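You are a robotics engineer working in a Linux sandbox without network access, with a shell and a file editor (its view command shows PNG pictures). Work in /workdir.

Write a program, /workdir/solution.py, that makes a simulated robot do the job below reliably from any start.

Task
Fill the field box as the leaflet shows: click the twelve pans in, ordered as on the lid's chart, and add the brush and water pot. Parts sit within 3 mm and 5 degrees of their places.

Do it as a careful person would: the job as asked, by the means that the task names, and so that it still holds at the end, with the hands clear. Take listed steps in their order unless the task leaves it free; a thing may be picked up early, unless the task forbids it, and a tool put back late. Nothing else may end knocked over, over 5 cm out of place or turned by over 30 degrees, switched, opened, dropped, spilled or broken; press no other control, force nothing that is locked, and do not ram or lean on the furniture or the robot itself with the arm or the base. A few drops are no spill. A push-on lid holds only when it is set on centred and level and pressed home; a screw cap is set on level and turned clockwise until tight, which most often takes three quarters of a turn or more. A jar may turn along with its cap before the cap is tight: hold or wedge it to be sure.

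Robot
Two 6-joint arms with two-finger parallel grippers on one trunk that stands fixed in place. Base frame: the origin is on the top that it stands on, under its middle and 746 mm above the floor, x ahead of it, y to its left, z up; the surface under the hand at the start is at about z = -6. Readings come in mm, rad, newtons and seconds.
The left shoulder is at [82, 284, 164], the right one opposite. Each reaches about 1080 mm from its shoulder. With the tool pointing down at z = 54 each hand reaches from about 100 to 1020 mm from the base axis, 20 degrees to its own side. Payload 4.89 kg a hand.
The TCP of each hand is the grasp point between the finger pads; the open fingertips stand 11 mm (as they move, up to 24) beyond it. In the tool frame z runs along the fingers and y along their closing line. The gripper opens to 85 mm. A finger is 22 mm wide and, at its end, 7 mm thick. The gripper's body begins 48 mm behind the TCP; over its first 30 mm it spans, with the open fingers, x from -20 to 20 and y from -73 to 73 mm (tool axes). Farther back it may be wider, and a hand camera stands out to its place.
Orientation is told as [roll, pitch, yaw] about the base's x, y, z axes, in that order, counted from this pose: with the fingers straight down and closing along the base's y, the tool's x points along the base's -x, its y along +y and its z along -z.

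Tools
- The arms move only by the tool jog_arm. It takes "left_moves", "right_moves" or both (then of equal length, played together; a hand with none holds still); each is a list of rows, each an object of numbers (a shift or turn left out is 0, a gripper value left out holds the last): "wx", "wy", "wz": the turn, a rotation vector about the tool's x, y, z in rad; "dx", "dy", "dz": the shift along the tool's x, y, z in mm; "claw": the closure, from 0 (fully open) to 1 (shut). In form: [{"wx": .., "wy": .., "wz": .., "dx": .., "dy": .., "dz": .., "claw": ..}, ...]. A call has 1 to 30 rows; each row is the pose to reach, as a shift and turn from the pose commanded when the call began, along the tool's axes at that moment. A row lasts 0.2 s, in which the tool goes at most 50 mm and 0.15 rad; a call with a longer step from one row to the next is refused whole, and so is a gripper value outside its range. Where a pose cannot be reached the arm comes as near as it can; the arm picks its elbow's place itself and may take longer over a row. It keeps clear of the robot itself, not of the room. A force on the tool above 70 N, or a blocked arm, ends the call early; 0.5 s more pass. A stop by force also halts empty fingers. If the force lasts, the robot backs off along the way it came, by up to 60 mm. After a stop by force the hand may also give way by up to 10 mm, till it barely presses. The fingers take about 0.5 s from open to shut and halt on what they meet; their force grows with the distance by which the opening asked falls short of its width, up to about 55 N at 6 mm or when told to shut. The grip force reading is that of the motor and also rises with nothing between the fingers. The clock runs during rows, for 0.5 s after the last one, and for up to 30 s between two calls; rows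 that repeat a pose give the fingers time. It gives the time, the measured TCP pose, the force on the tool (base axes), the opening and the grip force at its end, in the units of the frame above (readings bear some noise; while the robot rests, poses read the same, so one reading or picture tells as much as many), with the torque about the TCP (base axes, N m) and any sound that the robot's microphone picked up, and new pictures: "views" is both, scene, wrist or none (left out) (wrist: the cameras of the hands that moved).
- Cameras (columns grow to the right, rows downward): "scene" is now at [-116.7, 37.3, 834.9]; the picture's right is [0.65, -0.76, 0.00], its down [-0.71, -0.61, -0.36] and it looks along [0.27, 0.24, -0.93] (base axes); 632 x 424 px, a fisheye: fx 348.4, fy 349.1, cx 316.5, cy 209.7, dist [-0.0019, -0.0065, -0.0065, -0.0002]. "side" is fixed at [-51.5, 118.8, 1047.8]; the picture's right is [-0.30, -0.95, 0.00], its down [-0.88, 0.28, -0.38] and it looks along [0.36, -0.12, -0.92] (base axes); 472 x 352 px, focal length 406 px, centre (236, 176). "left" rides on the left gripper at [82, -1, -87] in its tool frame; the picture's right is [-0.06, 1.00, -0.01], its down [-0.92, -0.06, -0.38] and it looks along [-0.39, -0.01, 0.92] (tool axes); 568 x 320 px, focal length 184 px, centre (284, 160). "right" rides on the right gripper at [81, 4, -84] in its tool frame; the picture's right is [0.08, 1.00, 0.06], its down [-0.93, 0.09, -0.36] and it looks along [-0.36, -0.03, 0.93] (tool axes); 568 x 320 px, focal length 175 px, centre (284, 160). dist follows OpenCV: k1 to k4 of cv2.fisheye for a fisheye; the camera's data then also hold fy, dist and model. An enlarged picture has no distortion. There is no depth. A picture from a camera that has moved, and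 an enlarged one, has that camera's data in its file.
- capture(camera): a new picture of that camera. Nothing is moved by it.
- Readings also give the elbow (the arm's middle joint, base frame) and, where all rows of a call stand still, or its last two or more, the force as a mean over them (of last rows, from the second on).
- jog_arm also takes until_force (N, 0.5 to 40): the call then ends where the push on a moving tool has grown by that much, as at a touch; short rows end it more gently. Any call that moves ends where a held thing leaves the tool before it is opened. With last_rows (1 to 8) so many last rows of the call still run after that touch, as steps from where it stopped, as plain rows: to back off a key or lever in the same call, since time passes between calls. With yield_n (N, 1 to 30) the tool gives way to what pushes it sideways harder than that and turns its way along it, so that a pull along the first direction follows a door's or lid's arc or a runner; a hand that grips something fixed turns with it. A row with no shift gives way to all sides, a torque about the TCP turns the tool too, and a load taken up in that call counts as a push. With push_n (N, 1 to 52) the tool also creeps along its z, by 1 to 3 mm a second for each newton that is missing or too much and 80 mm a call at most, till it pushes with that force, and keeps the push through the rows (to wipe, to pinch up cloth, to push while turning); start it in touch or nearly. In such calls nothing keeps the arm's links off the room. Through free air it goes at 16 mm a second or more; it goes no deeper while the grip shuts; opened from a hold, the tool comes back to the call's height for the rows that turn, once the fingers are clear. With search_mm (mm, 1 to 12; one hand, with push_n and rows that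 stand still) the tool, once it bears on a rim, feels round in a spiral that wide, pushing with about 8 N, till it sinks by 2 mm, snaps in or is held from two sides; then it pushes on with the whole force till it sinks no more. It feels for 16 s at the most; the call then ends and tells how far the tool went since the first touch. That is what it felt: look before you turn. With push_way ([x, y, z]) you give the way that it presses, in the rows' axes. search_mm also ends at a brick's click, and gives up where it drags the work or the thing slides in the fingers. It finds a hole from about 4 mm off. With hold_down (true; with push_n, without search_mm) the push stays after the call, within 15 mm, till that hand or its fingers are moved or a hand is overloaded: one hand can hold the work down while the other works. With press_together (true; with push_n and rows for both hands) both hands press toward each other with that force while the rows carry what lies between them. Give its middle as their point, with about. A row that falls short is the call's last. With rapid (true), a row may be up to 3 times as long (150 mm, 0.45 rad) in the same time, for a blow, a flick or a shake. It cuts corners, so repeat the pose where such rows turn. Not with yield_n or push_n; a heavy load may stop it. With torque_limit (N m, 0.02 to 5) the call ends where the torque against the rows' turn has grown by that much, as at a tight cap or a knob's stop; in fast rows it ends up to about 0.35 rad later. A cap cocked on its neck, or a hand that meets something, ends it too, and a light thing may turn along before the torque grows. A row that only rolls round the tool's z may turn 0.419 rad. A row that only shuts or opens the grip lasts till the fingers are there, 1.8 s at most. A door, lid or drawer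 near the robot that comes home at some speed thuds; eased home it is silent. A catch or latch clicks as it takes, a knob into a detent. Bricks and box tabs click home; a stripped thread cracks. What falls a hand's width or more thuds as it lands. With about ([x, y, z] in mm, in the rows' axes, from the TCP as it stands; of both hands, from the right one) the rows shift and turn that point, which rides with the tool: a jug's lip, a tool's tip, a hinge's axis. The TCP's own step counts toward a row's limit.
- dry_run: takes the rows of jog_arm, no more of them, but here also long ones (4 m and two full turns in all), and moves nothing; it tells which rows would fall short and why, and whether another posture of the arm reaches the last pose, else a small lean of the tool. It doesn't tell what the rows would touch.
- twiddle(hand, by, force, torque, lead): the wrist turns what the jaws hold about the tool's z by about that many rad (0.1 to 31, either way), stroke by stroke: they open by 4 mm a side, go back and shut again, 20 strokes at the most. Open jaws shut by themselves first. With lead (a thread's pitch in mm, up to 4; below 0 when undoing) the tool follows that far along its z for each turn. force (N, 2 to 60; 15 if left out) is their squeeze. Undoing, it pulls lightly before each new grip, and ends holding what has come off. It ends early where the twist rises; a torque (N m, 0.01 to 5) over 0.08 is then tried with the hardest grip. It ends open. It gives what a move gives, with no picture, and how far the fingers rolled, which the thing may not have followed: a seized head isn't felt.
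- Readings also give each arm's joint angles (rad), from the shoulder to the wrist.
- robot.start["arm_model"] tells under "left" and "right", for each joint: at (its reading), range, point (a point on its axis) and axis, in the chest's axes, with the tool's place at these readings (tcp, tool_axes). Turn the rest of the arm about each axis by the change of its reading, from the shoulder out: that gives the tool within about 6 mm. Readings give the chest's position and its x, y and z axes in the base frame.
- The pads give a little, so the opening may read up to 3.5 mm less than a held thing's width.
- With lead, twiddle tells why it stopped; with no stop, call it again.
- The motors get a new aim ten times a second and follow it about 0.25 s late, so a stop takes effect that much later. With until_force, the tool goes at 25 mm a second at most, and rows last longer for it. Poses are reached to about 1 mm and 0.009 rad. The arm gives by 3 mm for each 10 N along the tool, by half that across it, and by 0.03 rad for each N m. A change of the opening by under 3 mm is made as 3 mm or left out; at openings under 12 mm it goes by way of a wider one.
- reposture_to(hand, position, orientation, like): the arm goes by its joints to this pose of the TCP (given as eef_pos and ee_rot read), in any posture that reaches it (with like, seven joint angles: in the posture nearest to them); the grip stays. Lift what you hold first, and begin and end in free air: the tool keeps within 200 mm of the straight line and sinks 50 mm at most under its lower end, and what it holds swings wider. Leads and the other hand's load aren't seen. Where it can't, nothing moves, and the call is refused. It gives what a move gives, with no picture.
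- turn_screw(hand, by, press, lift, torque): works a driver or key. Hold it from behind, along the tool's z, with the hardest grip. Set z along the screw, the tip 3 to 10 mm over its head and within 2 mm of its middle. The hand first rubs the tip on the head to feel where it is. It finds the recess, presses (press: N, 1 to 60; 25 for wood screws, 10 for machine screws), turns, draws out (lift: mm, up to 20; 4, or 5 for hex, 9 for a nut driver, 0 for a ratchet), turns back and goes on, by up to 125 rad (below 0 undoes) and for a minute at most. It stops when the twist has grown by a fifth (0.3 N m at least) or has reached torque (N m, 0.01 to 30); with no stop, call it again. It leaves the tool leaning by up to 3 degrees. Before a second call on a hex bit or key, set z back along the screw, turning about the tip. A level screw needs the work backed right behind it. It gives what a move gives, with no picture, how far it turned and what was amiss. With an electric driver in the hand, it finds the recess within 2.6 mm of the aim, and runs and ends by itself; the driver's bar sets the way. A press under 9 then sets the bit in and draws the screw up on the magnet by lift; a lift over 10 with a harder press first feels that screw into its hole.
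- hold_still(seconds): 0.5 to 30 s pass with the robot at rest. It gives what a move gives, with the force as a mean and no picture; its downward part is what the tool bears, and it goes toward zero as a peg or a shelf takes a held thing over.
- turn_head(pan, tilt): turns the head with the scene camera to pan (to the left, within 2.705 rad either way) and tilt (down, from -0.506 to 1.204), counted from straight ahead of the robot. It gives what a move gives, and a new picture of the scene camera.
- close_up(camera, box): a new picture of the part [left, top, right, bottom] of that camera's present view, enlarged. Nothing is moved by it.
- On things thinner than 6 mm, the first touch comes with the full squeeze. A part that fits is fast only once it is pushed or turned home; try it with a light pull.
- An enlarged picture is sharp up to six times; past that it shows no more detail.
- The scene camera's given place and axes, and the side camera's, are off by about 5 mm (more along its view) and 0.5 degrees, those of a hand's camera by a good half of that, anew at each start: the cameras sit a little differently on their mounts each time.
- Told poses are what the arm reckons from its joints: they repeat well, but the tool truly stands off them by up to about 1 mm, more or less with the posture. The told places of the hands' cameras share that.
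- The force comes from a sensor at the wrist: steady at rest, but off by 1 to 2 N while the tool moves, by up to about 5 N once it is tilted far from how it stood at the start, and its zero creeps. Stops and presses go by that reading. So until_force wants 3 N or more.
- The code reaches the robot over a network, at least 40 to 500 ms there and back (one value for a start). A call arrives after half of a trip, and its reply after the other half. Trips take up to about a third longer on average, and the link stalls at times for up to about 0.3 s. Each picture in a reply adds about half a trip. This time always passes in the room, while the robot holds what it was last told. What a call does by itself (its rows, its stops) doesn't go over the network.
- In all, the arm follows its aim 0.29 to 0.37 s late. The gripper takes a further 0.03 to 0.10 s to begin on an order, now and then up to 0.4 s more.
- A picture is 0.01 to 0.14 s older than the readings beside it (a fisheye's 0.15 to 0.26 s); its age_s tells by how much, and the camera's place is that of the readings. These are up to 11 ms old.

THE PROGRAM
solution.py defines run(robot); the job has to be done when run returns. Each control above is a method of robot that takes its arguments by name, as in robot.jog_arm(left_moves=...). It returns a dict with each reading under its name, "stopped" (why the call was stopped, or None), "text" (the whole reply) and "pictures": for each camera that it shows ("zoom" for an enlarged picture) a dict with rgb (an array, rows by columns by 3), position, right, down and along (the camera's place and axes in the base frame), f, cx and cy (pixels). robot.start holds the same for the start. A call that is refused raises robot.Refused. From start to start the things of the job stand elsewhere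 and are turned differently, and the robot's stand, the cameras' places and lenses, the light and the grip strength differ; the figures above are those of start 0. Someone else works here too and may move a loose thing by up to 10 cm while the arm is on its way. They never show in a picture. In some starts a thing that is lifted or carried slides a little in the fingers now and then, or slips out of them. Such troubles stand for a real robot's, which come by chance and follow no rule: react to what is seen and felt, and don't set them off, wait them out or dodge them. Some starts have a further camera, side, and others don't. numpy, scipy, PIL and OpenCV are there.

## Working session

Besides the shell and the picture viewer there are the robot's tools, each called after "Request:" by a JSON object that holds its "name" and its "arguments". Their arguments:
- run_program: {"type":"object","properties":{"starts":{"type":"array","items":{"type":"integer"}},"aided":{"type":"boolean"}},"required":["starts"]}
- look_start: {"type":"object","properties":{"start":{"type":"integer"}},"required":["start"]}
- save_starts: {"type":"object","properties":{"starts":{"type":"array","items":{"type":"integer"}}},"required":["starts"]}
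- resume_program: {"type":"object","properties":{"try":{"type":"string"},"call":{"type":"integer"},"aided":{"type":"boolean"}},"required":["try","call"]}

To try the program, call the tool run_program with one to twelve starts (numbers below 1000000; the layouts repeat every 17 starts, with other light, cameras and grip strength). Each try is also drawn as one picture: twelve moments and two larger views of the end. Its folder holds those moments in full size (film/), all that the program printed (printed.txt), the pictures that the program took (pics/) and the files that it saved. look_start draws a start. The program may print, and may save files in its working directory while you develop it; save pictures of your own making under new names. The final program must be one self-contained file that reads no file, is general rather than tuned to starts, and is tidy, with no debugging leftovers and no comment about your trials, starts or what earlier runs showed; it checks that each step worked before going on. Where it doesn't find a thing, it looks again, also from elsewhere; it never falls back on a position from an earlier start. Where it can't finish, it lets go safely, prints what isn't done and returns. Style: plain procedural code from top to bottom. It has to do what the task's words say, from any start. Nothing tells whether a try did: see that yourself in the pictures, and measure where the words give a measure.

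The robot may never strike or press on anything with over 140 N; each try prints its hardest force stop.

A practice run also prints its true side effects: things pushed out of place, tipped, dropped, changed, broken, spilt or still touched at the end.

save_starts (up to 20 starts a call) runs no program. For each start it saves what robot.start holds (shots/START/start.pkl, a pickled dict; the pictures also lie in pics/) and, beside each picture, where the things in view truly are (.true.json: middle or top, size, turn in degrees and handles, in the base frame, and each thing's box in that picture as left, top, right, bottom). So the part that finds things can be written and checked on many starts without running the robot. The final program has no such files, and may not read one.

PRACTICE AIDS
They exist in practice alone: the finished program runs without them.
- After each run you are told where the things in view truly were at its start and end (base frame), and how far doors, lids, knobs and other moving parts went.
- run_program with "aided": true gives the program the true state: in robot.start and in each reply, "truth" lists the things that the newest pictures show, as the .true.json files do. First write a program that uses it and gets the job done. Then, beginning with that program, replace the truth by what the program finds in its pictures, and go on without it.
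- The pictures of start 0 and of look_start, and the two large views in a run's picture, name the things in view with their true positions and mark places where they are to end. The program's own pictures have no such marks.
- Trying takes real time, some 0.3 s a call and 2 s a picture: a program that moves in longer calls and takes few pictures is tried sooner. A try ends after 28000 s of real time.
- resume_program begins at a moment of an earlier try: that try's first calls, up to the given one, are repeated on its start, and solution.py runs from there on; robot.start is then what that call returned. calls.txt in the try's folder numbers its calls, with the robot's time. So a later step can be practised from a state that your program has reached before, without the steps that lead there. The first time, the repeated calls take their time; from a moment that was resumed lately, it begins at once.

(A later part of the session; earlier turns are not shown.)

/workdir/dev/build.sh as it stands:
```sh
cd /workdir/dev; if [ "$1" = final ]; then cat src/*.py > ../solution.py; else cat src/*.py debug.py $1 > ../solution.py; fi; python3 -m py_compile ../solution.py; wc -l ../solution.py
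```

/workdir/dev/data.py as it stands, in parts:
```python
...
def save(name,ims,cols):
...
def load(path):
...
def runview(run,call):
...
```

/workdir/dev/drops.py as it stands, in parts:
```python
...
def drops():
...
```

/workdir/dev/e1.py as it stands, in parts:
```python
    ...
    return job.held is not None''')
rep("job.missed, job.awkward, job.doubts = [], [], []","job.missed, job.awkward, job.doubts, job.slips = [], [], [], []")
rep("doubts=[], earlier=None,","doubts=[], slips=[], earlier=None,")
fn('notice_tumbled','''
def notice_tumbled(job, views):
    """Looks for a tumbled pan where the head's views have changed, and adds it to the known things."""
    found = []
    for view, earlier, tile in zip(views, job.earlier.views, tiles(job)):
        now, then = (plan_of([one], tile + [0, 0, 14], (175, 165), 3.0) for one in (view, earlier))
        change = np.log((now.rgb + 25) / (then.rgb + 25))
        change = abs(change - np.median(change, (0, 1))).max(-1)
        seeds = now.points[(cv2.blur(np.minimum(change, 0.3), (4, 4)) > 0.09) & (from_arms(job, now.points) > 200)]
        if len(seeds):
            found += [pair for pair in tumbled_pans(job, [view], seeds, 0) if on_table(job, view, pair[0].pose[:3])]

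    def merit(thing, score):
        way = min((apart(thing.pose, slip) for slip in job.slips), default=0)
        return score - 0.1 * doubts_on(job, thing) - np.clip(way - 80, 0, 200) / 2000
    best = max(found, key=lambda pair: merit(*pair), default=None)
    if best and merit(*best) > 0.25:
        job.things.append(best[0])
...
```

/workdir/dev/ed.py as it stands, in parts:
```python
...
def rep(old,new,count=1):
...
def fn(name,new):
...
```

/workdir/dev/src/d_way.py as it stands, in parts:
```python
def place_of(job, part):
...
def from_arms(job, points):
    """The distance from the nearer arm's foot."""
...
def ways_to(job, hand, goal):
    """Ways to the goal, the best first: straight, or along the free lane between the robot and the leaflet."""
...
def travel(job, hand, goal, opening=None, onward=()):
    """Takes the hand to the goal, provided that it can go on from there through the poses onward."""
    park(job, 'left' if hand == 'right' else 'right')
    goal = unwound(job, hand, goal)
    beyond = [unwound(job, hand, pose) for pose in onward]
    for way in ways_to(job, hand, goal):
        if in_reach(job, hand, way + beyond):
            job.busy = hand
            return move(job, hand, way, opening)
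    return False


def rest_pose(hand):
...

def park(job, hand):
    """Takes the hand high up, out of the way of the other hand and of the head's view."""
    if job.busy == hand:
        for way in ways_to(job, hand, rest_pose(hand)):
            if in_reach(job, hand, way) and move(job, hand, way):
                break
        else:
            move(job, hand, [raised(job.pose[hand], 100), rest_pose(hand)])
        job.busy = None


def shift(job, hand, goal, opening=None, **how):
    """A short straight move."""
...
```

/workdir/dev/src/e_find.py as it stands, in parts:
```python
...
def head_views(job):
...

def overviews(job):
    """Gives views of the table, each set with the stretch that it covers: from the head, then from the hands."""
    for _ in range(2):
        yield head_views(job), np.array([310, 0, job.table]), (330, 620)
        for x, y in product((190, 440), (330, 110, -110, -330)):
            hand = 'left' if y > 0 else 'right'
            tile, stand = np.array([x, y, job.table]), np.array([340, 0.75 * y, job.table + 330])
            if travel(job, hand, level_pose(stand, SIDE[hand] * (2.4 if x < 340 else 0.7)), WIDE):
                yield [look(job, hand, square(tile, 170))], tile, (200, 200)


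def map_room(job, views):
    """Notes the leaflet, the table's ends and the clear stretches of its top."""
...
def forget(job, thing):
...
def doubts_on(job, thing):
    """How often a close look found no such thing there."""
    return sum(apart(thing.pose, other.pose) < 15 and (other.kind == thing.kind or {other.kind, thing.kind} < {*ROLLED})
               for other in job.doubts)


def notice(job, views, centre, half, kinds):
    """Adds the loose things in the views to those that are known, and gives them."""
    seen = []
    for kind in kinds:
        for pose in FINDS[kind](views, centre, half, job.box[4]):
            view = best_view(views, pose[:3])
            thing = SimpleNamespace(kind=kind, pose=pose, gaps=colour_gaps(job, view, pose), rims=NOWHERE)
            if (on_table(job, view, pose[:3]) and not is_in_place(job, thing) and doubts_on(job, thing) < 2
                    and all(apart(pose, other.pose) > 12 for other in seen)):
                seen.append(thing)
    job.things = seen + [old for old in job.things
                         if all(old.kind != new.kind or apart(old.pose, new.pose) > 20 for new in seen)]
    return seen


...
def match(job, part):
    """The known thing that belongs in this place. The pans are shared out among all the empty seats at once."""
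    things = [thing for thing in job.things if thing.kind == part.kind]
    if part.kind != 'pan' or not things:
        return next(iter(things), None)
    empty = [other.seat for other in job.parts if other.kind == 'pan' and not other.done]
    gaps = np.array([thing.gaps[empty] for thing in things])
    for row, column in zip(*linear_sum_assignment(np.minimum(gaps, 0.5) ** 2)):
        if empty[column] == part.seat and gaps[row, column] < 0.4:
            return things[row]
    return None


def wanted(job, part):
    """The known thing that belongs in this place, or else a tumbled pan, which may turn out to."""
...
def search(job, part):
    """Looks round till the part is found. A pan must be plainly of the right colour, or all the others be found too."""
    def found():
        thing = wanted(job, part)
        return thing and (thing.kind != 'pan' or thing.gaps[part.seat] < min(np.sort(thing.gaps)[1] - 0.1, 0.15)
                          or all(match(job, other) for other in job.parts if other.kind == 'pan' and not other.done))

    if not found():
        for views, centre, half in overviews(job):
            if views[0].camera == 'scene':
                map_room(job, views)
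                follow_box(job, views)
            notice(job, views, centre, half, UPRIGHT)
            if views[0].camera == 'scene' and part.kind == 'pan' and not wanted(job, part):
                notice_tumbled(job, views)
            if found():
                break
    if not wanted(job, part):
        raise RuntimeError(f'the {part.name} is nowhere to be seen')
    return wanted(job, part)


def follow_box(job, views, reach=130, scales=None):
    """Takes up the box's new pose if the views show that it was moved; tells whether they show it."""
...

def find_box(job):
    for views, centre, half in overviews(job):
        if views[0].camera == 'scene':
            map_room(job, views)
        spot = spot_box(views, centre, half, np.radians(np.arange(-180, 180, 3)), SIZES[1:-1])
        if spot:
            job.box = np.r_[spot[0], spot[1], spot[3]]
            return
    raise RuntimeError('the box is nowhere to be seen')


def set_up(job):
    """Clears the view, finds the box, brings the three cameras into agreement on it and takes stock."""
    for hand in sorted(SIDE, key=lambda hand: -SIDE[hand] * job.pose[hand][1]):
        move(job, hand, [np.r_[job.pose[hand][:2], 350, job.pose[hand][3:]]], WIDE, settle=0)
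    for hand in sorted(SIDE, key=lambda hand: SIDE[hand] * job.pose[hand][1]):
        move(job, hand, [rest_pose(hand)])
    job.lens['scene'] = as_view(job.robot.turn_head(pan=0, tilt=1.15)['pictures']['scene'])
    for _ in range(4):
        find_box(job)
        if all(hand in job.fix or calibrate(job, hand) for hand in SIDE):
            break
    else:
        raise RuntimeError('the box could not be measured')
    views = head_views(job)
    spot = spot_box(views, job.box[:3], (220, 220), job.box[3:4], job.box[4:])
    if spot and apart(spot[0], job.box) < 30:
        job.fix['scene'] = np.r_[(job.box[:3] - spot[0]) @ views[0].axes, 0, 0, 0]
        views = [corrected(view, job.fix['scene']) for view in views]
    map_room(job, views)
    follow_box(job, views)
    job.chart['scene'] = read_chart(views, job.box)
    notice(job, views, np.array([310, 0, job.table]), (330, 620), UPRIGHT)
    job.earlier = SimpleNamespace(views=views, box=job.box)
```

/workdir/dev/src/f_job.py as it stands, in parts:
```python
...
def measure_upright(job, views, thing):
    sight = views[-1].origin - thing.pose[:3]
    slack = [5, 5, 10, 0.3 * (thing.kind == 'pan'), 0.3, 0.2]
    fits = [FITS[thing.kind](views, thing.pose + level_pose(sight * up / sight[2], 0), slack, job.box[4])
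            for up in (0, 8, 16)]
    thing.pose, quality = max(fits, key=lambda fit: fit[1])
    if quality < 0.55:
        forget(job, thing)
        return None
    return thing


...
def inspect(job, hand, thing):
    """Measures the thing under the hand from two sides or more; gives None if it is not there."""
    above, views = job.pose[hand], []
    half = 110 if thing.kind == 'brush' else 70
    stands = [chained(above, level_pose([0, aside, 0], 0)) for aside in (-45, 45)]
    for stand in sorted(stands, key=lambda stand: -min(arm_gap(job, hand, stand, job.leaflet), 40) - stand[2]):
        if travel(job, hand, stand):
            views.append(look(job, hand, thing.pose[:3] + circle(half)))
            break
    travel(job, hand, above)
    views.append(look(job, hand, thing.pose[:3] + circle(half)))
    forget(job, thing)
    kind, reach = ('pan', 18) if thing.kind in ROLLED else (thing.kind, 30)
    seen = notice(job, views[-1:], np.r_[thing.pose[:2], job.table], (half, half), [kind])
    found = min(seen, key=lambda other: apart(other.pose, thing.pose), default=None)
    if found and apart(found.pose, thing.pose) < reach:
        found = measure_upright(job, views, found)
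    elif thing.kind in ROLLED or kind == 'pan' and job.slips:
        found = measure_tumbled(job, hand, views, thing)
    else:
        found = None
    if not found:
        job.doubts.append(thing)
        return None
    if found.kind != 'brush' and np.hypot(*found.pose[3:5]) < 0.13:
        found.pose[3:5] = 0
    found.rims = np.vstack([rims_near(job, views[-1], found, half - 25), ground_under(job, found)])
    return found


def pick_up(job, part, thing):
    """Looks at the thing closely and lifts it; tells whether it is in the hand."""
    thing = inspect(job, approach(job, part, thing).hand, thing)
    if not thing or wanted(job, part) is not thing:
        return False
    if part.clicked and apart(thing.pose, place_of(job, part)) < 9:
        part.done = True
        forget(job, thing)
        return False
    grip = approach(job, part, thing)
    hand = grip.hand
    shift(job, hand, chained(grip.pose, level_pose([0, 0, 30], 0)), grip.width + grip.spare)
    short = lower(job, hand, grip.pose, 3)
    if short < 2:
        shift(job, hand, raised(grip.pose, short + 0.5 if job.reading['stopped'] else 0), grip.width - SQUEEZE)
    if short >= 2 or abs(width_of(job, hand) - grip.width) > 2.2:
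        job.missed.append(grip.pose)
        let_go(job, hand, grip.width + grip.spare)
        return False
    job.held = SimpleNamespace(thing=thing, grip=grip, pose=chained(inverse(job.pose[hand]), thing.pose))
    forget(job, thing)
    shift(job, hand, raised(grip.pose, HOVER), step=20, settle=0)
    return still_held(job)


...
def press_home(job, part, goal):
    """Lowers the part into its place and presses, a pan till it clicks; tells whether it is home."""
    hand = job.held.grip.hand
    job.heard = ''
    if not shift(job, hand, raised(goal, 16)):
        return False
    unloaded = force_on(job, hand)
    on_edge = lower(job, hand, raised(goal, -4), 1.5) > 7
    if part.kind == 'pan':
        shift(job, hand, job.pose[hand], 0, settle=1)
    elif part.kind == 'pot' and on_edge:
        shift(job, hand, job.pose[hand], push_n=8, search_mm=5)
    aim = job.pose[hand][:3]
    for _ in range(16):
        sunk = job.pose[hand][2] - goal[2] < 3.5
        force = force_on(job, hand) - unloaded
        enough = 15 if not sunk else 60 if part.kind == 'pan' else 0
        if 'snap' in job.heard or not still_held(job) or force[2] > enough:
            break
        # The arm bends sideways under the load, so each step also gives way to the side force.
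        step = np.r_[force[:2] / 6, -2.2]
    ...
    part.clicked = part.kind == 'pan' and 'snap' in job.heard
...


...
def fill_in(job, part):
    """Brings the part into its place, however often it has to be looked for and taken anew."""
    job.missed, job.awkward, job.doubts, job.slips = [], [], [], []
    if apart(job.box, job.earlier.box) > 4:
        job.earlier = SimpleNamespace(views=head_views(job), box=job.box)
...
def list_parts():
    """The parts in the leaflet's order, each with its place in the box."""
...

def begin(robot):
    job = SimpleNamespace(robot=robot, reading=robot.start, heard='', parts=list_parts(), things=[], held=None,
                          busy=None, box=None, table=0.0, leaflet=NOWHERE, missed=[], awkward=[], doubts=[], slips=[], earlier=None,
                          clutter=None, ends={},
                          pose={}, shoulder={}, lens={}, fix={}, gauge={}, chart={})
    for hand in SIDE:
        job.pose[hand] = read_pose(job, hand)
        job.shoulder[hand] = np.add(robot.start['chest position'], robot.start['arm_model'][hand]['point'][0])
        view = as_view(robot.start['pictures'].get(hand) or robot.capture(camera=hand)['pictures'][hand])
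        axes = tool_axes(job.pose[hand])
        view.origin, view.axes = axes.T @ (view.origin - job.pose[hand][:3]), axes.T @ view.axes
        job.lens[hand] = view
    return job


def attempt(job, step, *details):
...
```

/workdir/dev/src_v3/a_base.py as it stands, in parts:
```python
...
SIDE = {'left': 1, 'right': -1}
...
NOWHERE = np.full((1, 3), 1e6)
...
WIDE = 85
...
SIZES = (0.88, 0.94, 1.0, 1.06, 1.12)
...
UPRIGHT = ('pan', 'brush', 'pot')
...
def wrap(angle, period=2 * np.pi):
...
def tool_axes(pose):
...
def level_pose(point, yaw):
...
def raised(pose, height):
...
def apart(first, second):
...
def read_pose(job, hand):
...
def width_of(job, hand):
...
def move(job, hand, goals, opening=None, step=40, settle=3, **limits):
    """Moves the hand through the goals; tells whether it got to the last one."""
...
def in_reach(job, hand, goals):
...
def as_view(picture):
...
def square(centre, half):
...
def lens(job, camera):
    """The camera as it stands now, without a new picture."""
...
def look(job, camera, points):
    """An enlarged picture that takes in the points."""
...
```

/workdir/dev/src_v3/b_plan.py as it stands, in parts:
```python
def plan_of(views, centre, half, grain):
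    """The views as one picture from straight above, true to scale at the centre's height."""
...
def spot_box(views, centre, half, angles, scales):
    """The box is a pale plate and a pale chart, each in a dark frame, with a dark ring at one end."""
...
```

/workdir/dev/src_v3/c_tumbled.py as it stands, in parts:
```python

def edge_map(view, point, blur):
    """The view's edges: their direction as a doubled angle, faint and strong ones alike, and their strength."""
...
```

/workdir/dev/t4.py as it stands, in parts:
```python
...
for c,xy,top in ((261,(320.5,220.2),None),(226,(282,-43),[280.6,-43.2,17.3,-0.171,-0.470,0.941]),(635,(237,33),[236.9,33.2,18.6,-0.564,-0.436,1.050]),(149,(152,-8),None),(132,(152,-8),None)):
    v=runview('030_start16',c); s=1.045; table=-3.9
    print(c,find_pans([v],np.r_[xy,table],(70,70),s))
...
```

```bash
cd /workdir/dev; cat > e3.py <<'E'
from ed import *
rep('''    if part.kind != 'pan' or not things:
        return next(iter(things), None)
''','''    if part.kind != 'pan' or not things:
        return min(things, key=lambda thing: apart(thing.pose, place_of(job, part)) < 30, default=None)
''')
rep('''    """The known thing that belongs in this place. The pans are shared out among all the empty seats at once."""''',
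'''    """The known thing that belongs in this place. The pans are shared out among all the empty seats at once.

    The empty ring can look like the pot, so what is seen there comes last.
    """''')
rep('''    if quality < 0.55:
        forget(job, thing)''','''    if quality < 0.55 or thing.kind == 'pot' and thing.pose[2] < job.table + 30 * job.box[4]:
        forget(job, thing)''')
rep('''        job.doubts.append(thing)
        return None
''','''        job.doubts.append(thing)
        job.missed.append(above)
        return None
''')
rep('''        job.missed.append(grip.pose)
''','''        if width_of(job, hand) < grip.width - 2.2:
            job.doubts.append(thing)
        job.missed.append(grip.pose)
''')
rep("doubts_on(job, thing) < 2","doubts_on(job, thing) < 3")
rep('''    """How often a close look found no such thing there."""''','''    """How often a close look or a grip found no such thing there."""''')
rep('''            job.busy = hand
            return move(job, hand, way, opening)''','''            job.busy = hand
            job.trail += [job.pose[hand]] + way[:-1]
            return move(job, hand, way, opening)''')
fn('park','''
def park(job, hand):
    """Takes the hand high up, out of the way of the other hand and of the head's view; if need be, the way it came."""
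    while job.busy == hand:
        ways = ways_to(job, hand, rest_pose(hand))
        if any(in_reach(job, hand, way) and move(job, hand, way) for way in ways) or not job.trail:
            job.busy, job.trail = None, []
        else:
            move(job, hand, [job.trail.pop()])
''')
fn('overviews','''
def overviews(job):
    """Gives views of the table, each set with the stretch that it covers: from the head, then from the hands."""
    views = head_views(job)
    map_room(job, views)
    yield views, np.array([310, 0, job.table]), (330, 620)
    for x, y in product((190, 440), (330, 110, -110, -330)):
        hand = 'left' if y > 0 else 'right'
        tile, stand = np.array([x, y, job.table]), np.array([340, 0.75 * y, job.table + 330])
        if travel(job, hand, level_pose(stand, SIDE[hand] * (2.4 if x < 340 else 0.7)), WIDE):
            yield [look(job, hand, square(tile, 170))], tile, (200, 200)
''')
rep('''    if not found():
        for views, centre, half in overviews(job):
            if views[0].camera == 'scene':
                map_room(job, views)
                follow_box(job, views)
            notice(job, views, centre, half, UPRIGHT)
            if views[0].camera == 'scene' and part.kind == 'pan' and not wanted(job, part):
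                notice_tumbled(job, views)
            if found():
                break
''','''    for may_have_tumbled in (job.slips and len(job.doubts) < 5, True):
        for views, centre, half in [] if found() else overviews(job):
            from_head = views[0].camera == 'scene'
            if from_head:
                follow_box(job, views)
            notice(job, views, centre, half, UPRIGHT)
            if from_head and may_have_tumbled and part.kind == 'pan' and not wanted(job, part):
                notice_tumbled(job, views)
            if found():
                break
''')
fn('find_box','''
def find_box(job):
    for views, centre, half in overviews(job):
        spot = spot_box(views, centre, half, np.radians(np.arange(-180, 180, 3)), SIZES[1:-1])
        if spot:
            job.box = np.r_[spot[0], spot[1], spot[3]]
            return True
    return False
''')
rep('''        find_box(job)
        if all(hand in job.fix''','''        if find_box(job) and all(hand in job.fix''')
rep("the box could not be measured","the box could not be found and measured")
rep('''    if not shift(job, hand, raised(goal, 16)):
        return False''','''    if not shift(job, hand, raised(goal, 16)):
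        return False
    if part.kind == 'pot':
        shift(job, hand, raised(goal, 14), 0)''')
rep("job.missed, job.awkward, job.doubts, job.slips = [], [], [], []","job.missed, job.awkward, job.doubts = [], [], []")
rep('''        way = min((apart(thing.pose, slip) for slip in job.slips), default=0)
        return score - 0.1 * doubts_on(job, thing) - np.clip(way - 80, 0, 200) / 2000''',
'''        return score - 0.1 * doubts_on(job, thing) - np.clip(from_slips(job, thing) - 80, 0, 200) / 2000''')
rep('''def notice_tumbled(job, views):''','''def from_slips(job, thing):
    return min((apart(thing.pose, slip) for slip in job.slips), default=np.inf)


def notice_tumbled(job, views):''')
rep("kind == 'pan' and job.slips:","kind == 'pan' and (from_slips(job, thing) < 120 or doubts_on(job, thing)):")
fn('begin','''
def begin(robot):
    job = SimpleNamespace(robot=robot, reading=robot.start, heard='', parts=list_parts(), things=[], held=None,
                          busy=None, trail=[], box=None, table=0.0, leaflet=NOWHERE, clutter=None, ends={},
                          missed=[], awkward=[], doubts=[], slips=[], earlier=None,
                          pose={}, shoulder={}, lens={}, fix={}, gauge={}, chart={})
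    for hand in SIDE:
        job.pose[hand] = read_pose(job, hand)
        job.shoulder[hand] = np.add(robot.start['chest position'], robot.start['arm_model'][hand]['point'][0])
        view = as_view(robot.start['pictures'].get(hand) or robot.capture(camera=hand)['pictures'][hand])
        axes = tool_axes(job.pose[hand])
        view.origin, view.axes = axes.T @ (view.origin - job.pose[hand][:3]), axes.T @ view.axes
        job.lens[hand] = view
    return job
''')
E
python3 e3.py; cat t3.py drops.py
```

```text
import os; os.environ['OMP_NUM_THREADS']='1'; os.environ['OPENBLAS_NUM_THREADS']='1'
from t import *
ims=[]
for i,(run,d) in enumerate(drops()):
    if i%2!=int(sys.argv[1]): continue
    c=np.array(d.t['centre']); v=best_view([runview(run,k) for k in d.head],c); s=v.box[4]
    pl=plan_of([v],np.r_[c[:2],v.table+14],(150,150),3.0); sh=pl.rgb/d.chart['scene'][1]
    seeds=pl.points[pl.seen&(sh.min(-1)>0.7)&(sh.max(-1)<1.15*sh.min(-1))]
    oth=np.array([t['centre'] for n,t in d.T.items() if n.endswith('pan') and n!=d.t['name']])[:,:2]
    seeds=seeds[(cdist(seeds[:,:2],oth).min(1)>8)&(seeds[:,0]<520)]
    t0=time.time(); M,T,S=fit_blocks([v],seeds,v.table,s); K=[]
    for k in range(len(S)):
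        if all(apart(M[k],M[j])>12 for j in K) and cdist(M[k:k+1,:2],oth).min()>8: K.append(k)
    print(i,d.t['tilt'],len(seeds),round(time.time()-t0),' '.join((f'*{apart(M[k],c):.0f}/{ortho_err(T[k],d.t)}*' if apart(M[k],c)<10 else '')+f'{S[k]:.2f}' for k in K[:7]),flush=True)
    pl=plan_of([v],np.r_[c[:2],v.table+14],(120,120),0.7); im=pl.rgb.astype(np.uint8).copy()
    for n,k in enumerate(K[:5]): wire(im,pl,v,M[k],T[k],s,(0,255,0) if n==0 else (255,0,0))
    ims.append(im)
save('ab'[int(sys.argv[1])]+'.png',ims,4)
from data import *
def drops():
    for f in sorted(glob.glob('/workdir/runs/*/drops.pkl')):
        for d in pickle.load(open(f,'rb')):
            if d['t']['centre'][2]<40: yield f.split('/')[-2],SimpleNamespace(**d)
if __name__=='__main__':
    ims=[]
    for run,d in drops():
        c=np.array(d.t['centre']); row=[]
        for v in [best_view([runview(run,k) for k in d.head],c)]+[runview(run,k) for k in d.round[:1]+d.close[-1:]]:
            row.append(plan_of([v],c+[0,0,5],(35,35),0.4).rgb)
        im=np.hstack(row).astype(np.uint8).copy(); cv2.putText(im,f"{len(ims)} {run[4:]} t{d.t['tilt']}",(3,12),0,.45,(255,255,0),1); ims.append(im)
    save('a.png',ims,3)
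```

```bash
cd /workdir/dev; cat > t6.py <<'E'
from data import *
import ast
def cases():
    for run in ('029_start16','030_start16','032_start1'):
        L=open(f'/workdir/runs/{run}/log.txt').read().split('\n'); V=pickle.load(open(f'/workdir/runs/{run}/views.pkl','rb')); early=None;n=0
        for l in L:
            m=re.match(r'(\d+) > fill_in',l)
            if m:
                c=int(m[1])
                if early is None: early=c-7
                for k in range(c+1,c+5):
                    if all(k+j in V and V[k+j][1]['camera']=='scene' for j in range(8)): early=k;break
            m=re.match(r'(\d+) notice_tumbled.*TRUE (.*)',l)
            if m and (n<1 or run!='032_start1'):
                n+=1; yield run,early,int(m[1])-7,ast.literal_eval(m[2])
def change1(a,b):
    c=np.log((a+25)/(b+25)); c=abs(c-np.median(c,(0,1))).max(-1); return cv2.blur(np.minimum(c,0.3),(4,4))>0.09
def change2(a,b,k=3):
    a,b=np.log(a+25),np.log(b+25); b=b+np.median(a-b,(0,1)); K=np.ones((k,k))
    c=np.max([np.maximum(p-cv2.dilate(q,K),cv2.erode(q,K)-p) for p,q in ((a,b),(b,a))],(0,3))
    return cv2.blur(np.clip(c,0,0.3),(8,8))[::2,::2]>0.07
if __name__=='__main__':
  ims=[]
  for run,e,c,T in cases():
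    E,N=[[runview(run,k+j) for j in range(8)] for k in (e,c)]
    ctr=np.r_[N[0].box[:2]+[50,0],N[0].table+14]
    a,b=(plan_of(v,ctr,(180,150),3.0).rgb for v in (N,E)); A,B=(plan_of(v,ctr,(180,150),1.5).rgb for v in (N,E))
    m1,m2=change1(a,b),change2(A,B)
    print(run,e,c,T,m1.sum(),m2.sum())
    up=lambda m:cv2.resize(m.astype(np.uint8),A.shape[1::-1],interpolation=0)[...,None]
    ims.append(np.hstack([A,A*(0.3+0.7*up(m1)),A*(0.3+0.7*up(m2))]))
  save('a.png',ims,2)
E
python3 t6.py
```

```text
030_start16 88 211 [('marig', [283.0, -42.0, 13.0], 21)] 5808 3859
030_start16 88 478 [('magen', [212.0, -101.0, 11.0], 12)] 5524 3868
030_start16 88 610 [('vermi', [241.0, 34.0, 16.0], 36)] 5014 3872
032_start1 54 322 [] 7646 7589
```

View /workdir/dev/a.png

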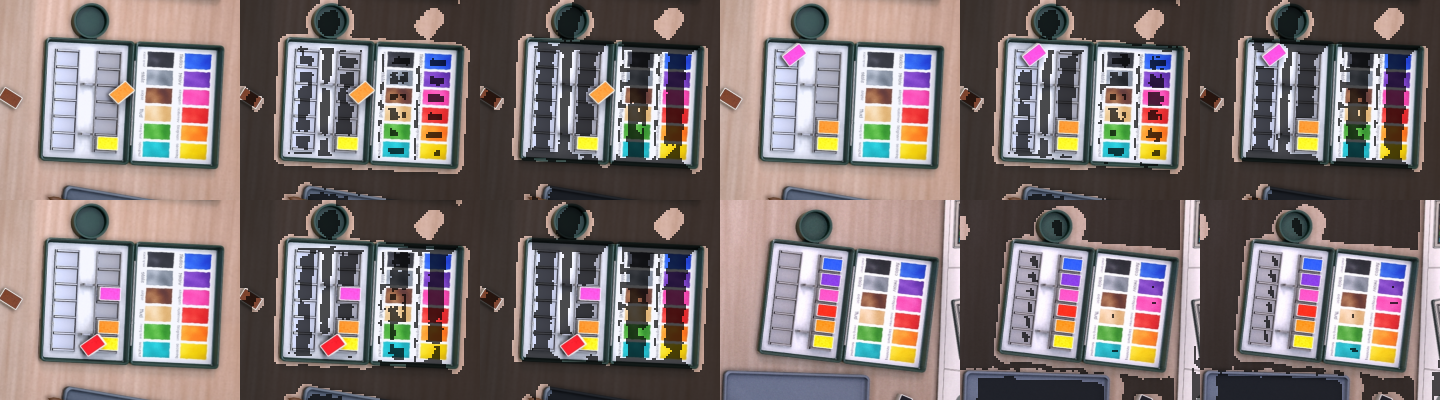

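```bash
cd /workdir/dev; sed -i "s/^    ctr=np.r_\[N/    for p,q in zip(E,N): p.origin=q.origin\n    ctr=np.r_[N/" t6.py; python3 t6.py
```

```text
030_start16 88 211 [('marig', [283.0, -42.0, 13.0], 21)] 453 438
030_start16 88 478 [('magen', [212.0, -101.0, 11.0], 12)] 1906 546
030_start16 88 610 [('vermi', [241.0, 34.0, 16.0], 36)] 2316 664
032_start1 54 322 [] 4397 2310
```

View /workdir/dev/a.png

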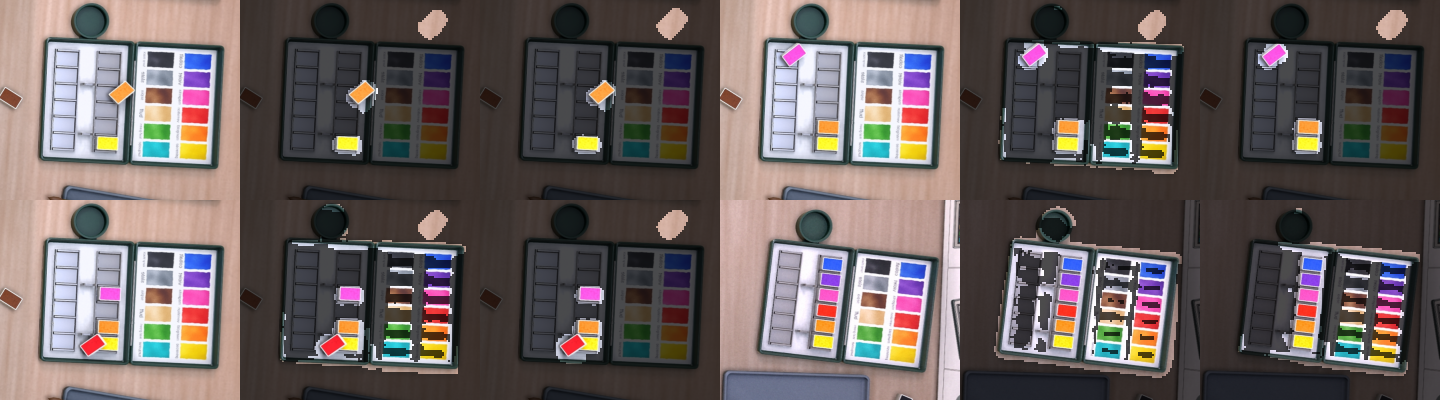

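```bash
cd /workdir/dev; grep sight_box ../runs/032_start1/log.txt | awk '{printf "%s %s%s,%s,%s; ", $1,substr($3,1,1),$(NF-4),$(NF-3),$(NF-1)}' | cut -c1-900; echo; cat > t7.py <<'E'
from t6 import *
from drops import drops
ims=[]
for i,(run,d) in enumerate(drops()):
    V=pickle.load(open(f'/workdir/runs/{run}/views.pkl','rb'))
    S=[k for k in V if V[k][1]['camera']=='scene' and k<d.head[0]][-8:]
    E,N=[[runview(run,k) for k in ks] for ks in (S,d.head)]
    for p,q in zip(E,N): p.origin=q.origin
    ctr=np.r_[d.t['centre'][:2],N[0].table+14]
    a,b=(plan_of(v,ctr,(60,60),3.0).rgb for v in (N,E)); A,B=(plan_of(v,ctr,(60,60),1.5).rgb for v in (N,E))
    m1,m2=change1(a,b),change2(A,B)
    print(i,m1[19:22,19:22].sum(),m2[19:22,19:22].sum(),m1.sum(),m2.sum(),end=' | ')
E
python3 t7.py
```

```text
16 l[315.1,10.0,-1.470; 19 l[314.9,7.9,-1.469; 23 l[313.6,11.4,-1.470; 31 l[313.4,11.2,-1.470; 36 r[316.8,10.0,-1.462; 39 r[314.6,6.2,-1.463; 43 r[314.1,12.6,-1.462; 51 r[314.0,12.5,-1.462; 79 r[314.2,9.1,-1.461; 90 r[313.7,9.7,-1.455; 108 r[313.9,9.9,-1.455; 120 r[313.4,10.2,-1.454; 157 r[313.6,10.1,-1.454; 168 r[313.1,11.1,-1.454; 186 r[313.1,10.9,-1.454; 197 r[312.8,11.2,-1.451; 246 r[312.8,11.3,-1.451; 259 r[312.6,12.1,-1.450; 279 l[312.4,12.2,-1.460; 290 l[312.6,11.5,-1.461; 697 l[312.6,11.7,-1.462; 708 l[313.3,10.8,-1.460; 734 l[313.2,10.8,-1.461; 747 l[313.2,10.4,-1.459; 773 r[313.3,10.1,-1.450; 784 r[313.4,10.5,-1.452; 802 r[313.8,10.4,-1.452; 813 r[313.6,11.5,-1.458; 833 l[313.2,11.7,-1.467; 846 l[313.5,11.2,-1.463; 864 l[313.2,11.1,-1.463; 875 l[313.2,11.2,-1.465; 894 l[313.0,11.0,-1.465; 905 l[313.1,11.2,-1.464; 1169 r[313.2,11.0,-1.455; 1180 r[314.3,10.7,-1.426; 1186 r[314.4,

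0 9 9 140 137 | 1 9 9 222 221 | 2 9 9 132 128 | 3 9 9 597 528 | 4 9 9 318 288 | 5 9 9 211 233 | 6 9 9 184 179 | 7 9 9 170 157 | 8 9 9 415 303 | 9 9 9 165 151 | 10 9 9 123 114 | 11 9 9 168 157 | 12 9 9 268 221 | 13 9 9 150 123 | 14 0 0 0 0 | 
```

```bash
cd /workdir/dev; cat > e4.py <<'E'
from ed import *
rep('''        now, then = (plan_of([one], tile + [0, 0, 14], (175, 165), 3.0) for one in (view, earlier))
        change = np.log((now.rgb + 25) / (then.rgb + 25))
        change = abs(change - np.median(change, (0, 1))).max(-1)
        seeds = now.points[(cv2.blur(np.minimum(change, 0.3), (4, 4)) > 0.09) & (from_arms(job, now.points) > 200)]
''','''        seeds = changed_points(*(plan_of([one], tile + [0, 0, 14], (175, 165), 1.5) for one in (view, earlier)))
        seeds = seeds[(from_arms(job, seeds) > 160) & (abs(seeds[:, 1]) < 480)]
''')
rep('''def edge_map(view, point, blur):''','''def changed_points(plan, earlier):
    """Where two plans differ by more than a slight shift or another exposure would explain."""
    now, then = np.log(plan.rgb + 25), np.log(earlier.rgb + 25)
    then += np.median(now - then, (0, 1))
    change = np.max([np.maximum(one - cv2.dilate(other, None), cv2.erode(other, None) - one)
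                     for one, other in ((now, then), (then, now))], (0, 3))
    return plan.points[::2, ::2][cv2.blur(np.clip(change, 0, 0.3), (8, 8))[::2, ::2] > 0.07]


def edge_map(view, point, blur):''')
rep('''    if apart(job.box, job.earlier.box) > 4:''','''    if apart(job.box, job.earlier.box) + 150 * abs(wrap(job.box[3] - job.earlier.box[3])) > 4:''')
E
python3 e4.py; cat > lint.py <<'E'
import ast,builtins,symtable,glob,re
src=''.join(open(f).read() for f in sorted(glob.glob('/workdir/dev/src/*.py')))
top=symtable.symtable(src,'s','exec'); defined={s.get_name() for s in top.get_symbols() if s.is_assigned() or s.is_imported()}|set(dir(builtins))
def walk(t):
    for s in t.get_symbols():
        if s.is_global() and s.is_referenced() and s.get_name() not in defined: print('undefined',s.get_name(),'in',t.get_name())
    for c in t.get_children(): walk(c)
walk(top)
tree=ast.parse(src); sig={n.name:n.args for n in tree.body if isinstance(n,ast.FunctionDef)}
for n in ast.walk(tree):
    if isinstance(n,ast.Call) and isinstance(n.func,ast.Name) and n.func.id in sig and not any(isinstance(a,ast.Starred) for a in n.args):
        a=sig[n.func.id]; k=len(n.args)+len([w for w in n.keywords if w.arg in [x.arg for x in a.args]])
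        if k<len(a.args)-len(a.defaults) or (k>len(a.args) and not a.vararg): print('args',n.func.id,n.lineno)
for s in top.get_symbols():
    if (s.is_assigned() or s.is_imported()) and len(re.findall(r'\b'+s.get_name()+r'\b',src))<2 and s.get_name()!='run': print('unused',s.get_name())
for f in tree.body:
    if isinstance(f,ast.FunctionDef):
        st={n.id for n in ast.walk(f) if isinstance(n,ast.Name) and isinstance(n.ctx,ast.Store)}|{a.arg for a in f.args.args}
        ld={n.id for n in ast.walk(f) if isinstance(n,ast.Name) and isinstance(n.ctx,ast.Load)}
        for u in st-ld-{'_'}: print('unused local',u,'in',f.name)
print('long lines:',[i+1 for i,l in enumerate(src.split('\n')) if len(l)>120])
E
python3 lint.py; sh build.sh
```

```text
long lines: [405, 828, 870]
1474 ../solution.py
```

Request:
{"name": "run_program", "arguments": {"starts": [3,4,5,7,8,10], "aided": true}}

```text
start 3: the program ran to its end; ended at 1051 s after 1000 calls; force stops 0; side effects: none; picture: runs/033_start3/film.png
truly, at the start (base frame, mm): field box middle [220.0, 65.0, 6.0], turned -97.0 degrees; travel brush middle [156.0, 273.0, 16.0], turned -23.0 degrees; steel water pot middle [147.0, -198.0, 20.0], turned -97.0 degrees; primrose paint pan middle [375.0, -79.0, 1.0], turned 7.0 degrees; marigold paint pan middle [235.0, -171.0, 7.0], turned 21.0 degrees; vermilion paint pan middle [299.0, -98.0, 7.0], turned 98.0 degrees; magenta paint pan middle [278.0, 278.0, 8.0], turned 56.0 degrees; violet paint pan middle [334.0, 246.0, 8.0], turned -104.0 degrees; cobalt paint pan middle [220.0, -101.0, 7.0], turned 4.0 degrees; turquoise paint pan middle [45.0, 98.0, 1.0], turned 91.0 degrees; leaf green paint pan middle [296.0, -180.0, 7.0],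 turned 164.0 degrees; buff paint pan middle [375.0, -137.0, 1.0], turned -43.0 degrees; sepia paint pan middle [431.0, 234.0, 1.0], turned -39.0 degrees; slate paint pan middle [339.0, 286.0, 8.0], turned -65.0 degrees; lamp black paint pan middle [260.0, 470.0, 1.0], turned -124.0 degrees; field box leaflet middle [552.0, 34.0, 128.0], turned -101.0 degrees
truly, at the end (base frame, mm): field box middle [218.0, 64.0, 6.0], turned -96.0 degrees; travel brush middle [221.0, 91.0, 14.0], turned -96.0 degrees; steel water pot middle [209.0, -29.0, 19.0], turned -14.0 degrees; primrose paint pan middle [258.0, 148.0, 8.0], turned 84.0 degrees; marigold paint pan middle [256.0, 124.0, 8.0], turned 84.0 degrees; vermilion paint pan middle [253.0, 99.0, 8.0], turned -96.0 degrees; magenta paint pan middle [251.0, 75.0, 8.0], turned -96.0 degrees; violet paint pan middle [248.0, 50.0, 8.0], turned 84.0 degrees; cobalt paint pan middle [246.0, 26.0, 8.0], turned 84.0 degrees; turquoise paint pan middle [196.0, 154.0, 8.0], turned 84.0 degrees; leaf green paint pan middle [193.0, 130.0, 8.0], turned -95.0 degrees; buff paint pan middle [191.0, 106.0, 8.0], turned 84.0 degrees; sepia paint pan middle [188.0, 81.0, 8.0], turned -96.0 degrees; slate paint pan middle [186.0, 57.0, 8.0], turned -96.0 degrees; lamp black paint pan middle [183.0, 32.0, 8.0], turned 84.0 degrees
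truly, parts that move: field box lid turns from 0 (shut) to 180 (open) degrees: 180 at the start, 180 to 180 on the way, 180 at the end
The field box is filled.

start 4: the program ran to its end; ended at 1063 s after 645 calls; force stops 0; side effects: none; picture: runs/033_start4/film.png
truly, at the start (base frame, mm): field box middle [289.0, -83.0, 10.0], turned -77.0 degrees; travel brush middle [217.0, 316.0, 18.0], turned -148.0 degrees; steel water pot middle [162.0, -149.0, 17.0], turned 163.0 degrees; primrose paint pan middle [462.0, -155.0, 5.0], turned 80.0 degrees; marigold paint pan middle [376.0, -363.0, 10.0], turned 21.0 degrees; vermilion paint pan middle [388.0, -320.0, 10.0], turned -97.0 degrees; magenta paint pan middle [318.0, -289.0, 10.0], turned -23.0 degrees; violet paint pan middle [112.0, 11.0, 5.0], turned 165.0 degrees; cobalt paint pan middle [386.0, -249.0, 10.0], turned 93.0 degrees; turquoise paint pan middle [280.0, -263.0, 10.0], turned 10.0 degrees; leaf green paint pan middle [319.0, 142.0, 11.0], turned 10.0 degrees; buff paint pan middle [223.0, 248.0, 11.0], turned -53.0 degrees; sepia paint pan middle [94.0, 84.0, 5.0], turned -38.0 degrees; slate paint pan middle [184.0, 134.0, 11.0], turned -80.0 degrees; lamp black paint pan middle [279.0, 172.0, 11.0], turned 91.0 degrees; field box leaflet middle [600.0, -58.0, 132.0], turned -84.0 degrees
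truly, at the end (base frame, mm): field box middle [288.0, -79.0, 10.0], turned -78.0 degrees; travel brush middle [282.0, -52.0, 18.0], turned -78.0 degrees; steel water pot middle [307.0, -169.0, 22.0], turned 175.0 degrees; primrose paint pan middle [300.0, 13.0, 11.0], turned 102.0 degrees; marigold paint pan middle [305.0, -11.0, 11.0], turned 102.0 degrees; vermilion paint pan middle [310.0, -35.0, 11.0], turned -78.0 degrees; magenta paint pan middle [315.0, -58.0, 11.0], turned -78.0 degrees; violet paint pan middle [321.0, -82.0, 11.0], turned 102.0 degrees; cobalt paint pan middle [326.0, -106.0, 11.0], turned 102.0 degrees; turquoise paint pan middle [239.0, 0.0, 11.0], turned 102.0 degrees; leaf green paint pan middle [244.0, -24.0, 11.0], turned -78.0 degrees; buff paint pan middle [249.0, -48.0, 11.0], turned -78.0 degrees; sepia paint pan middle [255.0, -71.0, 11.0], turned 102.0 degrees; slate paint pan middle [260.0, -95.0, 11.0], turned 102.0 degrees; lamp black paint pan middle [265.0, -119.0, 11.0], turned 102.0 degrees; field box leaflet middle [601.0, -57.0, 132.0], turned -84.0 degrees
truly, parts that move: field box lid turns from 0 (shut) to 180 (open) degrees: 180 at the start, 180 to 180 on the way, 180 at the end
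The field box is filled.

start 5: the program ran to its end; ended at 1094 s after 1019 calls; force stops 0; side effects: none; picture: runs/033_start5/film.png
truly, at the start (base frame, mm): field box middle [247.0, 109.0, 2.0], turned -86.0 degrees; travel brush middle [155.0, 326.0, 10.0], turned -3.0 degrees; steel water pot middle [322.0, -317.0, 10.0], turned -136.0 degrees; primrose paint pan middle [358.0, -139.0, 4.0], turned 58.0 degrees; marigold paint pan middle [301.0, -81.0, 4.0], turned -98.0 degrees; vermilion paint pan middle [289.0, -168.0, 4.0], turned 92.0 degrees; magenta paint pan middle [274.0, 382.0, 4.0], turned 141.0 degrees; violet paint pan middle [261.0, 516.0, -3.0], turned -37.0 degrees; cobalt paint pan middle [330.0, 321.0, 4.0], turned -73.0 degrees; turquoise paint pan middle [76.0, 95.0, -3.0], turned -55.0 degrees; leaf green paint pan middle [237.0, -81.0, 4.0], turned 57.0 degrees; buff paint pan middle [446.0, -90.0, -3.0], turned 9.0 degrees; sepia paint pan middle [113.0, 149.0, -3.0], turned -24.0 degrees; slate paint pan middle [354.0, -51.0, 4.0], turned -63.0 degrees; lamp black paint pan middle [97.0, 240.0, -3.0], turned 117.0 degrees; field box leaflet middle [575.0, 125.0, 125.0], turned -81.0 degrees
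truly, at the end (base frame, mm): field box middle [248.0, 109.0, 2.0], turned -85.0 degrees; travel brush middle [246.0, 137.0, 10.0], turned -85.0 degrees; steel water pot middle [256.0, 18.0, 15.0], turned -131.0 degrees; primrose paint pan middle [272.0, 199.0, 4.0], turned 95.0 degrees; marigold paint pan middle [274.0, 175.0, 4.0], turned -85.0 degrees; vermilion paint pan middle [276.0, 150.0, 4.0], turned 95.0 degrees; magenta paint pan middle [278.0, 126.0, 4.0], turned 95.0 degrees; violet paint pan middle [280.0, 102.0, 4.0], turned -85.0 degrees; cobalt paint pan middle [282.0, 78.0, 4.0], turned -85.0 degrees; turquoise paint pan middle [210.0, 194.0, 4.0], turned -86.0 degrees; leaf green paint pan middle [212.0, 169.0, 4.0], turned 95.0 degrees; buff paint pan middle [214.0, 145.0, 4.0], turned 95.0 degrees; sepia paint pan middle [216.0, 121.0, 4.0], turned -85.0 degrees; slate paint pan middle [218.0, 97.0, 4.0], turned -85.0 degrees; lamp black paint pan middle [220.0, 72.0, 4.0], turned 95.0 degrees; field box leaflet middle [575.0, 125.0, 125.0], turned -81.0 degrees
truly, parts that move: field box lid turns from 0 (shut) to 180 (open) degrees: 180 at the start, 180 to 180 on the way, 180 at the end
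The field box is filled.

start 7: the program ran to its end; ended at 783 s after 593 calls; force stops 0; side effects: none; picture: runs/033_start7/film.png
truly, at the start (base frame, mm): field box middle [302.0, -45.0, 8.0], turned -74.0 degrees; travel brush middle [277.0, 311.0, 16.0], turned 172.0 degrees; steel water pot middle [551.0, -313.0, 14.0], turned -158.0 degrees; primrose paint pan middle [88.0, -125.0, 3.0], turned 99.0 degrees; marigold paint pan middle [335.0, -221.0, 9.0], turned 62.0 degrees; vermilion paint pan middle [259.0, 222.0, 9.0], turned 9.0 degrees; magenta paint pan middle [351.0, 224.0, 9.0], turned -66.0 degrees; violet paint pan middle [172.0, 41.0, 3.0], turned 168.0 degrees; cobalt paint pan middle [394.0, -216.0, 9.0], turned 9.0 degrees; turquoise paint pan middle [460.0, 196.0, 3.0], turned 175.0 degrees; leaf green paint pan middle [323.0, -328.0, 9.0], turned 69.0 degrees; buff paint pan middle [490.0, -171.0, 3.0], turned 175.0 degrees; sepia paint pan middle [353.0, 144.0, 9.0], turned -98.0 degrees; slate paint pan middle [411.0, -298.0, 9.0], turned 6.0 degrees; lamp black paint pan middle [466.0, 137.0, 3.0], turned -167.0 degrees; field box leaflet middle [621.0, -14.0, 131.0], turned -85.0 degrees
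truly, at the end (base frame, mm): field box middle [301.0, -43.0, 8.0], turned -74.0 degrees; travel brush middle [295.0, -20.0, 15.0], turned -74.0 degrees; steel water pot middle [325.0, -126.0, 19.0], turned -52.0 degrees; primrose paint pan middle [307.0, 43.0, 9.0], turned -74.0 degrees; marigold paint pan middle [313.0, 21.0, 9.0], turned 105.0 degrees; vermilion paint pan middle [319.0, -1.0, 9.0], turned -74.0 degrees; magenta paint pan middle [325.0, -23.0, 9.0], turned -74.0 degrees; violet paint pan middle [332.0, -45.0, 9.0], turned 106.0 degrees; cobalt paint pan middle [338.0, -66.0, 9.0], turned 106.0 degrees; turquoise paint pan middle [251.0, 27.0, 9.0], turned 105.0 degrees; leaf green paint pan middle [257.0, 6.0, 9.0], turned 106.0 degrees; buff paint pan middle [263.0, -16.0, 9.0], turned -74.0 degrees; sepia paint pan middle [270.0, -38.0, 9.0], turned -75.0 degrees; slate paint pan middle [276.0, -60.0, 9.0], turned 106.0 degrees; lamp black paint pan middle [282.0, -82.0, 9.0], turned 106.0 degrees
truly, parts that move: field box lid turns from 0 (shut) to 180 (open) degrees: 180 at the start, 180 to 180 on the way, 180 at the end
The field box is filled.

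start 8: the program ran to its end; ended at 1322 s after 1013 calls; force stops 0; side effects: none; picture: runs/033_start8/film.png
truly, at the start (base frame, mm): field box middle [333.0, 42.0, 4.0], turned -95.0 degrees; travel brush middle [194.0, 259.0, 7.0], turned 14.0 degrees; steel water pot middle [349.0, -285.0, 17.0], turned -123.0 degrees; primrose paint pan middle [468.0, -181.0, -1.0], turned -70.0 degrees; marigold paint pan middle [391.0, -175.0, 5.0], turned -56.0 degrees; vermilion paint pan middle [288.0, 322.0, 5.0], turned -31.0 degrees; magenta paint pan middle [369.0, -233.0, 5.0], turned 54.0 degrees; violet paint pan middle [275.0, 475.0, -1.0], turned 157.0 degrees; cobalt paint pan middle [407.0, 235.0, 5.0], turned -95.0 degrees; turquoise paint pan middle [318.0, -220.0, 5.0], turned 83.0 degrees; leaf green paint pan middle [361.0, 245.0, 5.0], turned -111.0 degrees; buff paint pan middle [142.0, -8.0, -1.0], turned -4.0 degrees; sepia paint pan middle [328.0, -159.0, 5.0], turned -120.0 degrees; slate paint pan middle [342.0, 339.0, 5.0], turned -82.0 degrees; lamp black paint pan middle [453.0, 470.0, -1.0], turned -4.0 degrees; field box leaflet middle [657.0, 6.0, 126.0], turned -93.0 degrees
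truly, at the end (base frame, mm): field box middle [334.0, 41.0, 4.0], turned -94.0 degrees; travel brush middle [336.0, 67.0, 12.0], turned -94.0 degrees; steel water pot middle [327.0, -49.0, 16.0], turned -37.0 degrees; primrose paint pan middle [371.0, 125.0, 5.0], turned 86.0 degrees; marigold paint pan middle [369.0, 101.0, 5.0], turned 86.0 degrees; vermilion paint pan middle [368.0, 77.0, 5.0], turned -94.0 degrees; magenta paint pan middle [366.0, 53.0, 5.0], turned 86.0 degrees; violet paint pan middle [364.0, 29.0, 5.0], turned 85.0 degrees; cobalt paint pan middle [362.0, 5.0, 5.0], turned -94.0 degrees; turquoise paint pan middle [310.0, 130.0, 5.0], turned 86.0 degrees; leaf green paint pan middle [308.0, 106.0, 5.0], turned 85.0 degrees; buff paint pan middle [306.0, 82.0, 5.0], turned -94.0 degrees; sepia paint pan middle [304.0, 58.0, 5.0], turned -94.0 degrees; slate paint pan middle [302.0, 34.0, 5.0], turned -95.0 degrees; lamp black paint pan middle [301.0, 10.0, 5.0], turned -95.0 degrees
truly, parts that move: field box lid turns from 0 (shut) to 180 (open) degrees: 180 at the start, 180 to 180 on the way, 180 at the end
The field box is filled.

start 10: the program ran to its end; ended at 880 s after 747 calls; force stops 0; side effects: none; picture: runs/033_start10/film.png
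truly, at the start (base frame, mm): field box middle [309.0, -81.0, 8.0], turned -93.0 degrees; travel brush middle [337.0, 345.0, 4.0], turned -4.0 degrees; steel water pot middle [473.0, -326.0, 15.0], turned 110.0 degrees; primrose paint pan middle [264.0, -391.0, 9.0], turned -120.0 degrees; marigold paint pan middle [299.0, -284.0, 9.0], turned -82.0 degrees; vermilion paint pan middle [256.0, 255.0, 9.0], turned -72.0 degrees; magenta paint pan middle [349.0, 157.0, 9.0], turned 39.0 degrees; violet paint pan middle [461.0, 68.0, 3.0], turned 167.0 degrees; cobalt paint pan middle [326.0, -327.0, 9.0], turned -97.0 degrees; turquoise paint pan middle [226.0, 337.0, 3.0], turned -7.0 degrees; leaf green paint pan middle [396.0, 92.0, 9.0], turned 170.0 degrees; buff paint pan middle [437.0, -167.0, 3.0], turned 13.0 degrees; sepia paint pan middle [216.0, -364.0, 9.0], turned -56.0 degrees; slate paint pan middle [335.0, -259.0, 9.0], turned -69.0 degrees; lamp black paint pan middle [122.0, -20.0, 3.0], turned -146.0 degrees; field box leaflet middle [642.0, -111.0, 131.0], turned -97.0 degrees
truly, at the end (base frame, mm): field box middle [308.0, -81.0, 8.0], turned -93.0 degrees; travel brush middle [310.0, -55.0, 15.0], turned -93.0 degrees; steel water pot middle [303.0, -168.0, 19.0], turned -164.0 degrees; primrose paint pan middle [342.0, 0.0, 9.0], turned 87.0 degrees; marigold paint pan middle [341.0, -23.0, 9.0], turned -93.0 degrees; vermilion paint pan middle [340.0, -46.0, 9.0], turned -93.0 degrees; magenta paint pan middle [338.0, -69.0, 9.0], turned -93.0 degrees; violet paint pan middle [337.0, -92.0, 9.0], turned 86.0 degrees; cobalt paint pan middle [336.0, -115.0, 9.0], turned -94.0 degrees; turquoise paint pan middle [284.0, 3.0, 9.0],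 turned -93.0 degrees; leaf green paint pan middle [282.0, -20.0, 9.0], turned 87.0 degrees; buff paint pan middle [281.0, -43.0, 9.0], turned 86.0 degrees; sepia paint pan middle [280.0, -66.0, 9.0], turned -93.0 degrees; slate paint pan middle [278.0, -89.0, 9.0], turned -93.0 degrees; lamp black paint pan middle [277.0, -112.0, 9.0], turned -93.0 degrees; field box leaflet middle [642.0, -111.0, 131.0], turned -97.0 degrees
truly, parts that move: field box lid turns from 0 (shut) to 180 (open) degrees: 180 at the start, 180 to 180 on the way, 180 at the end
The field box is filled.
```

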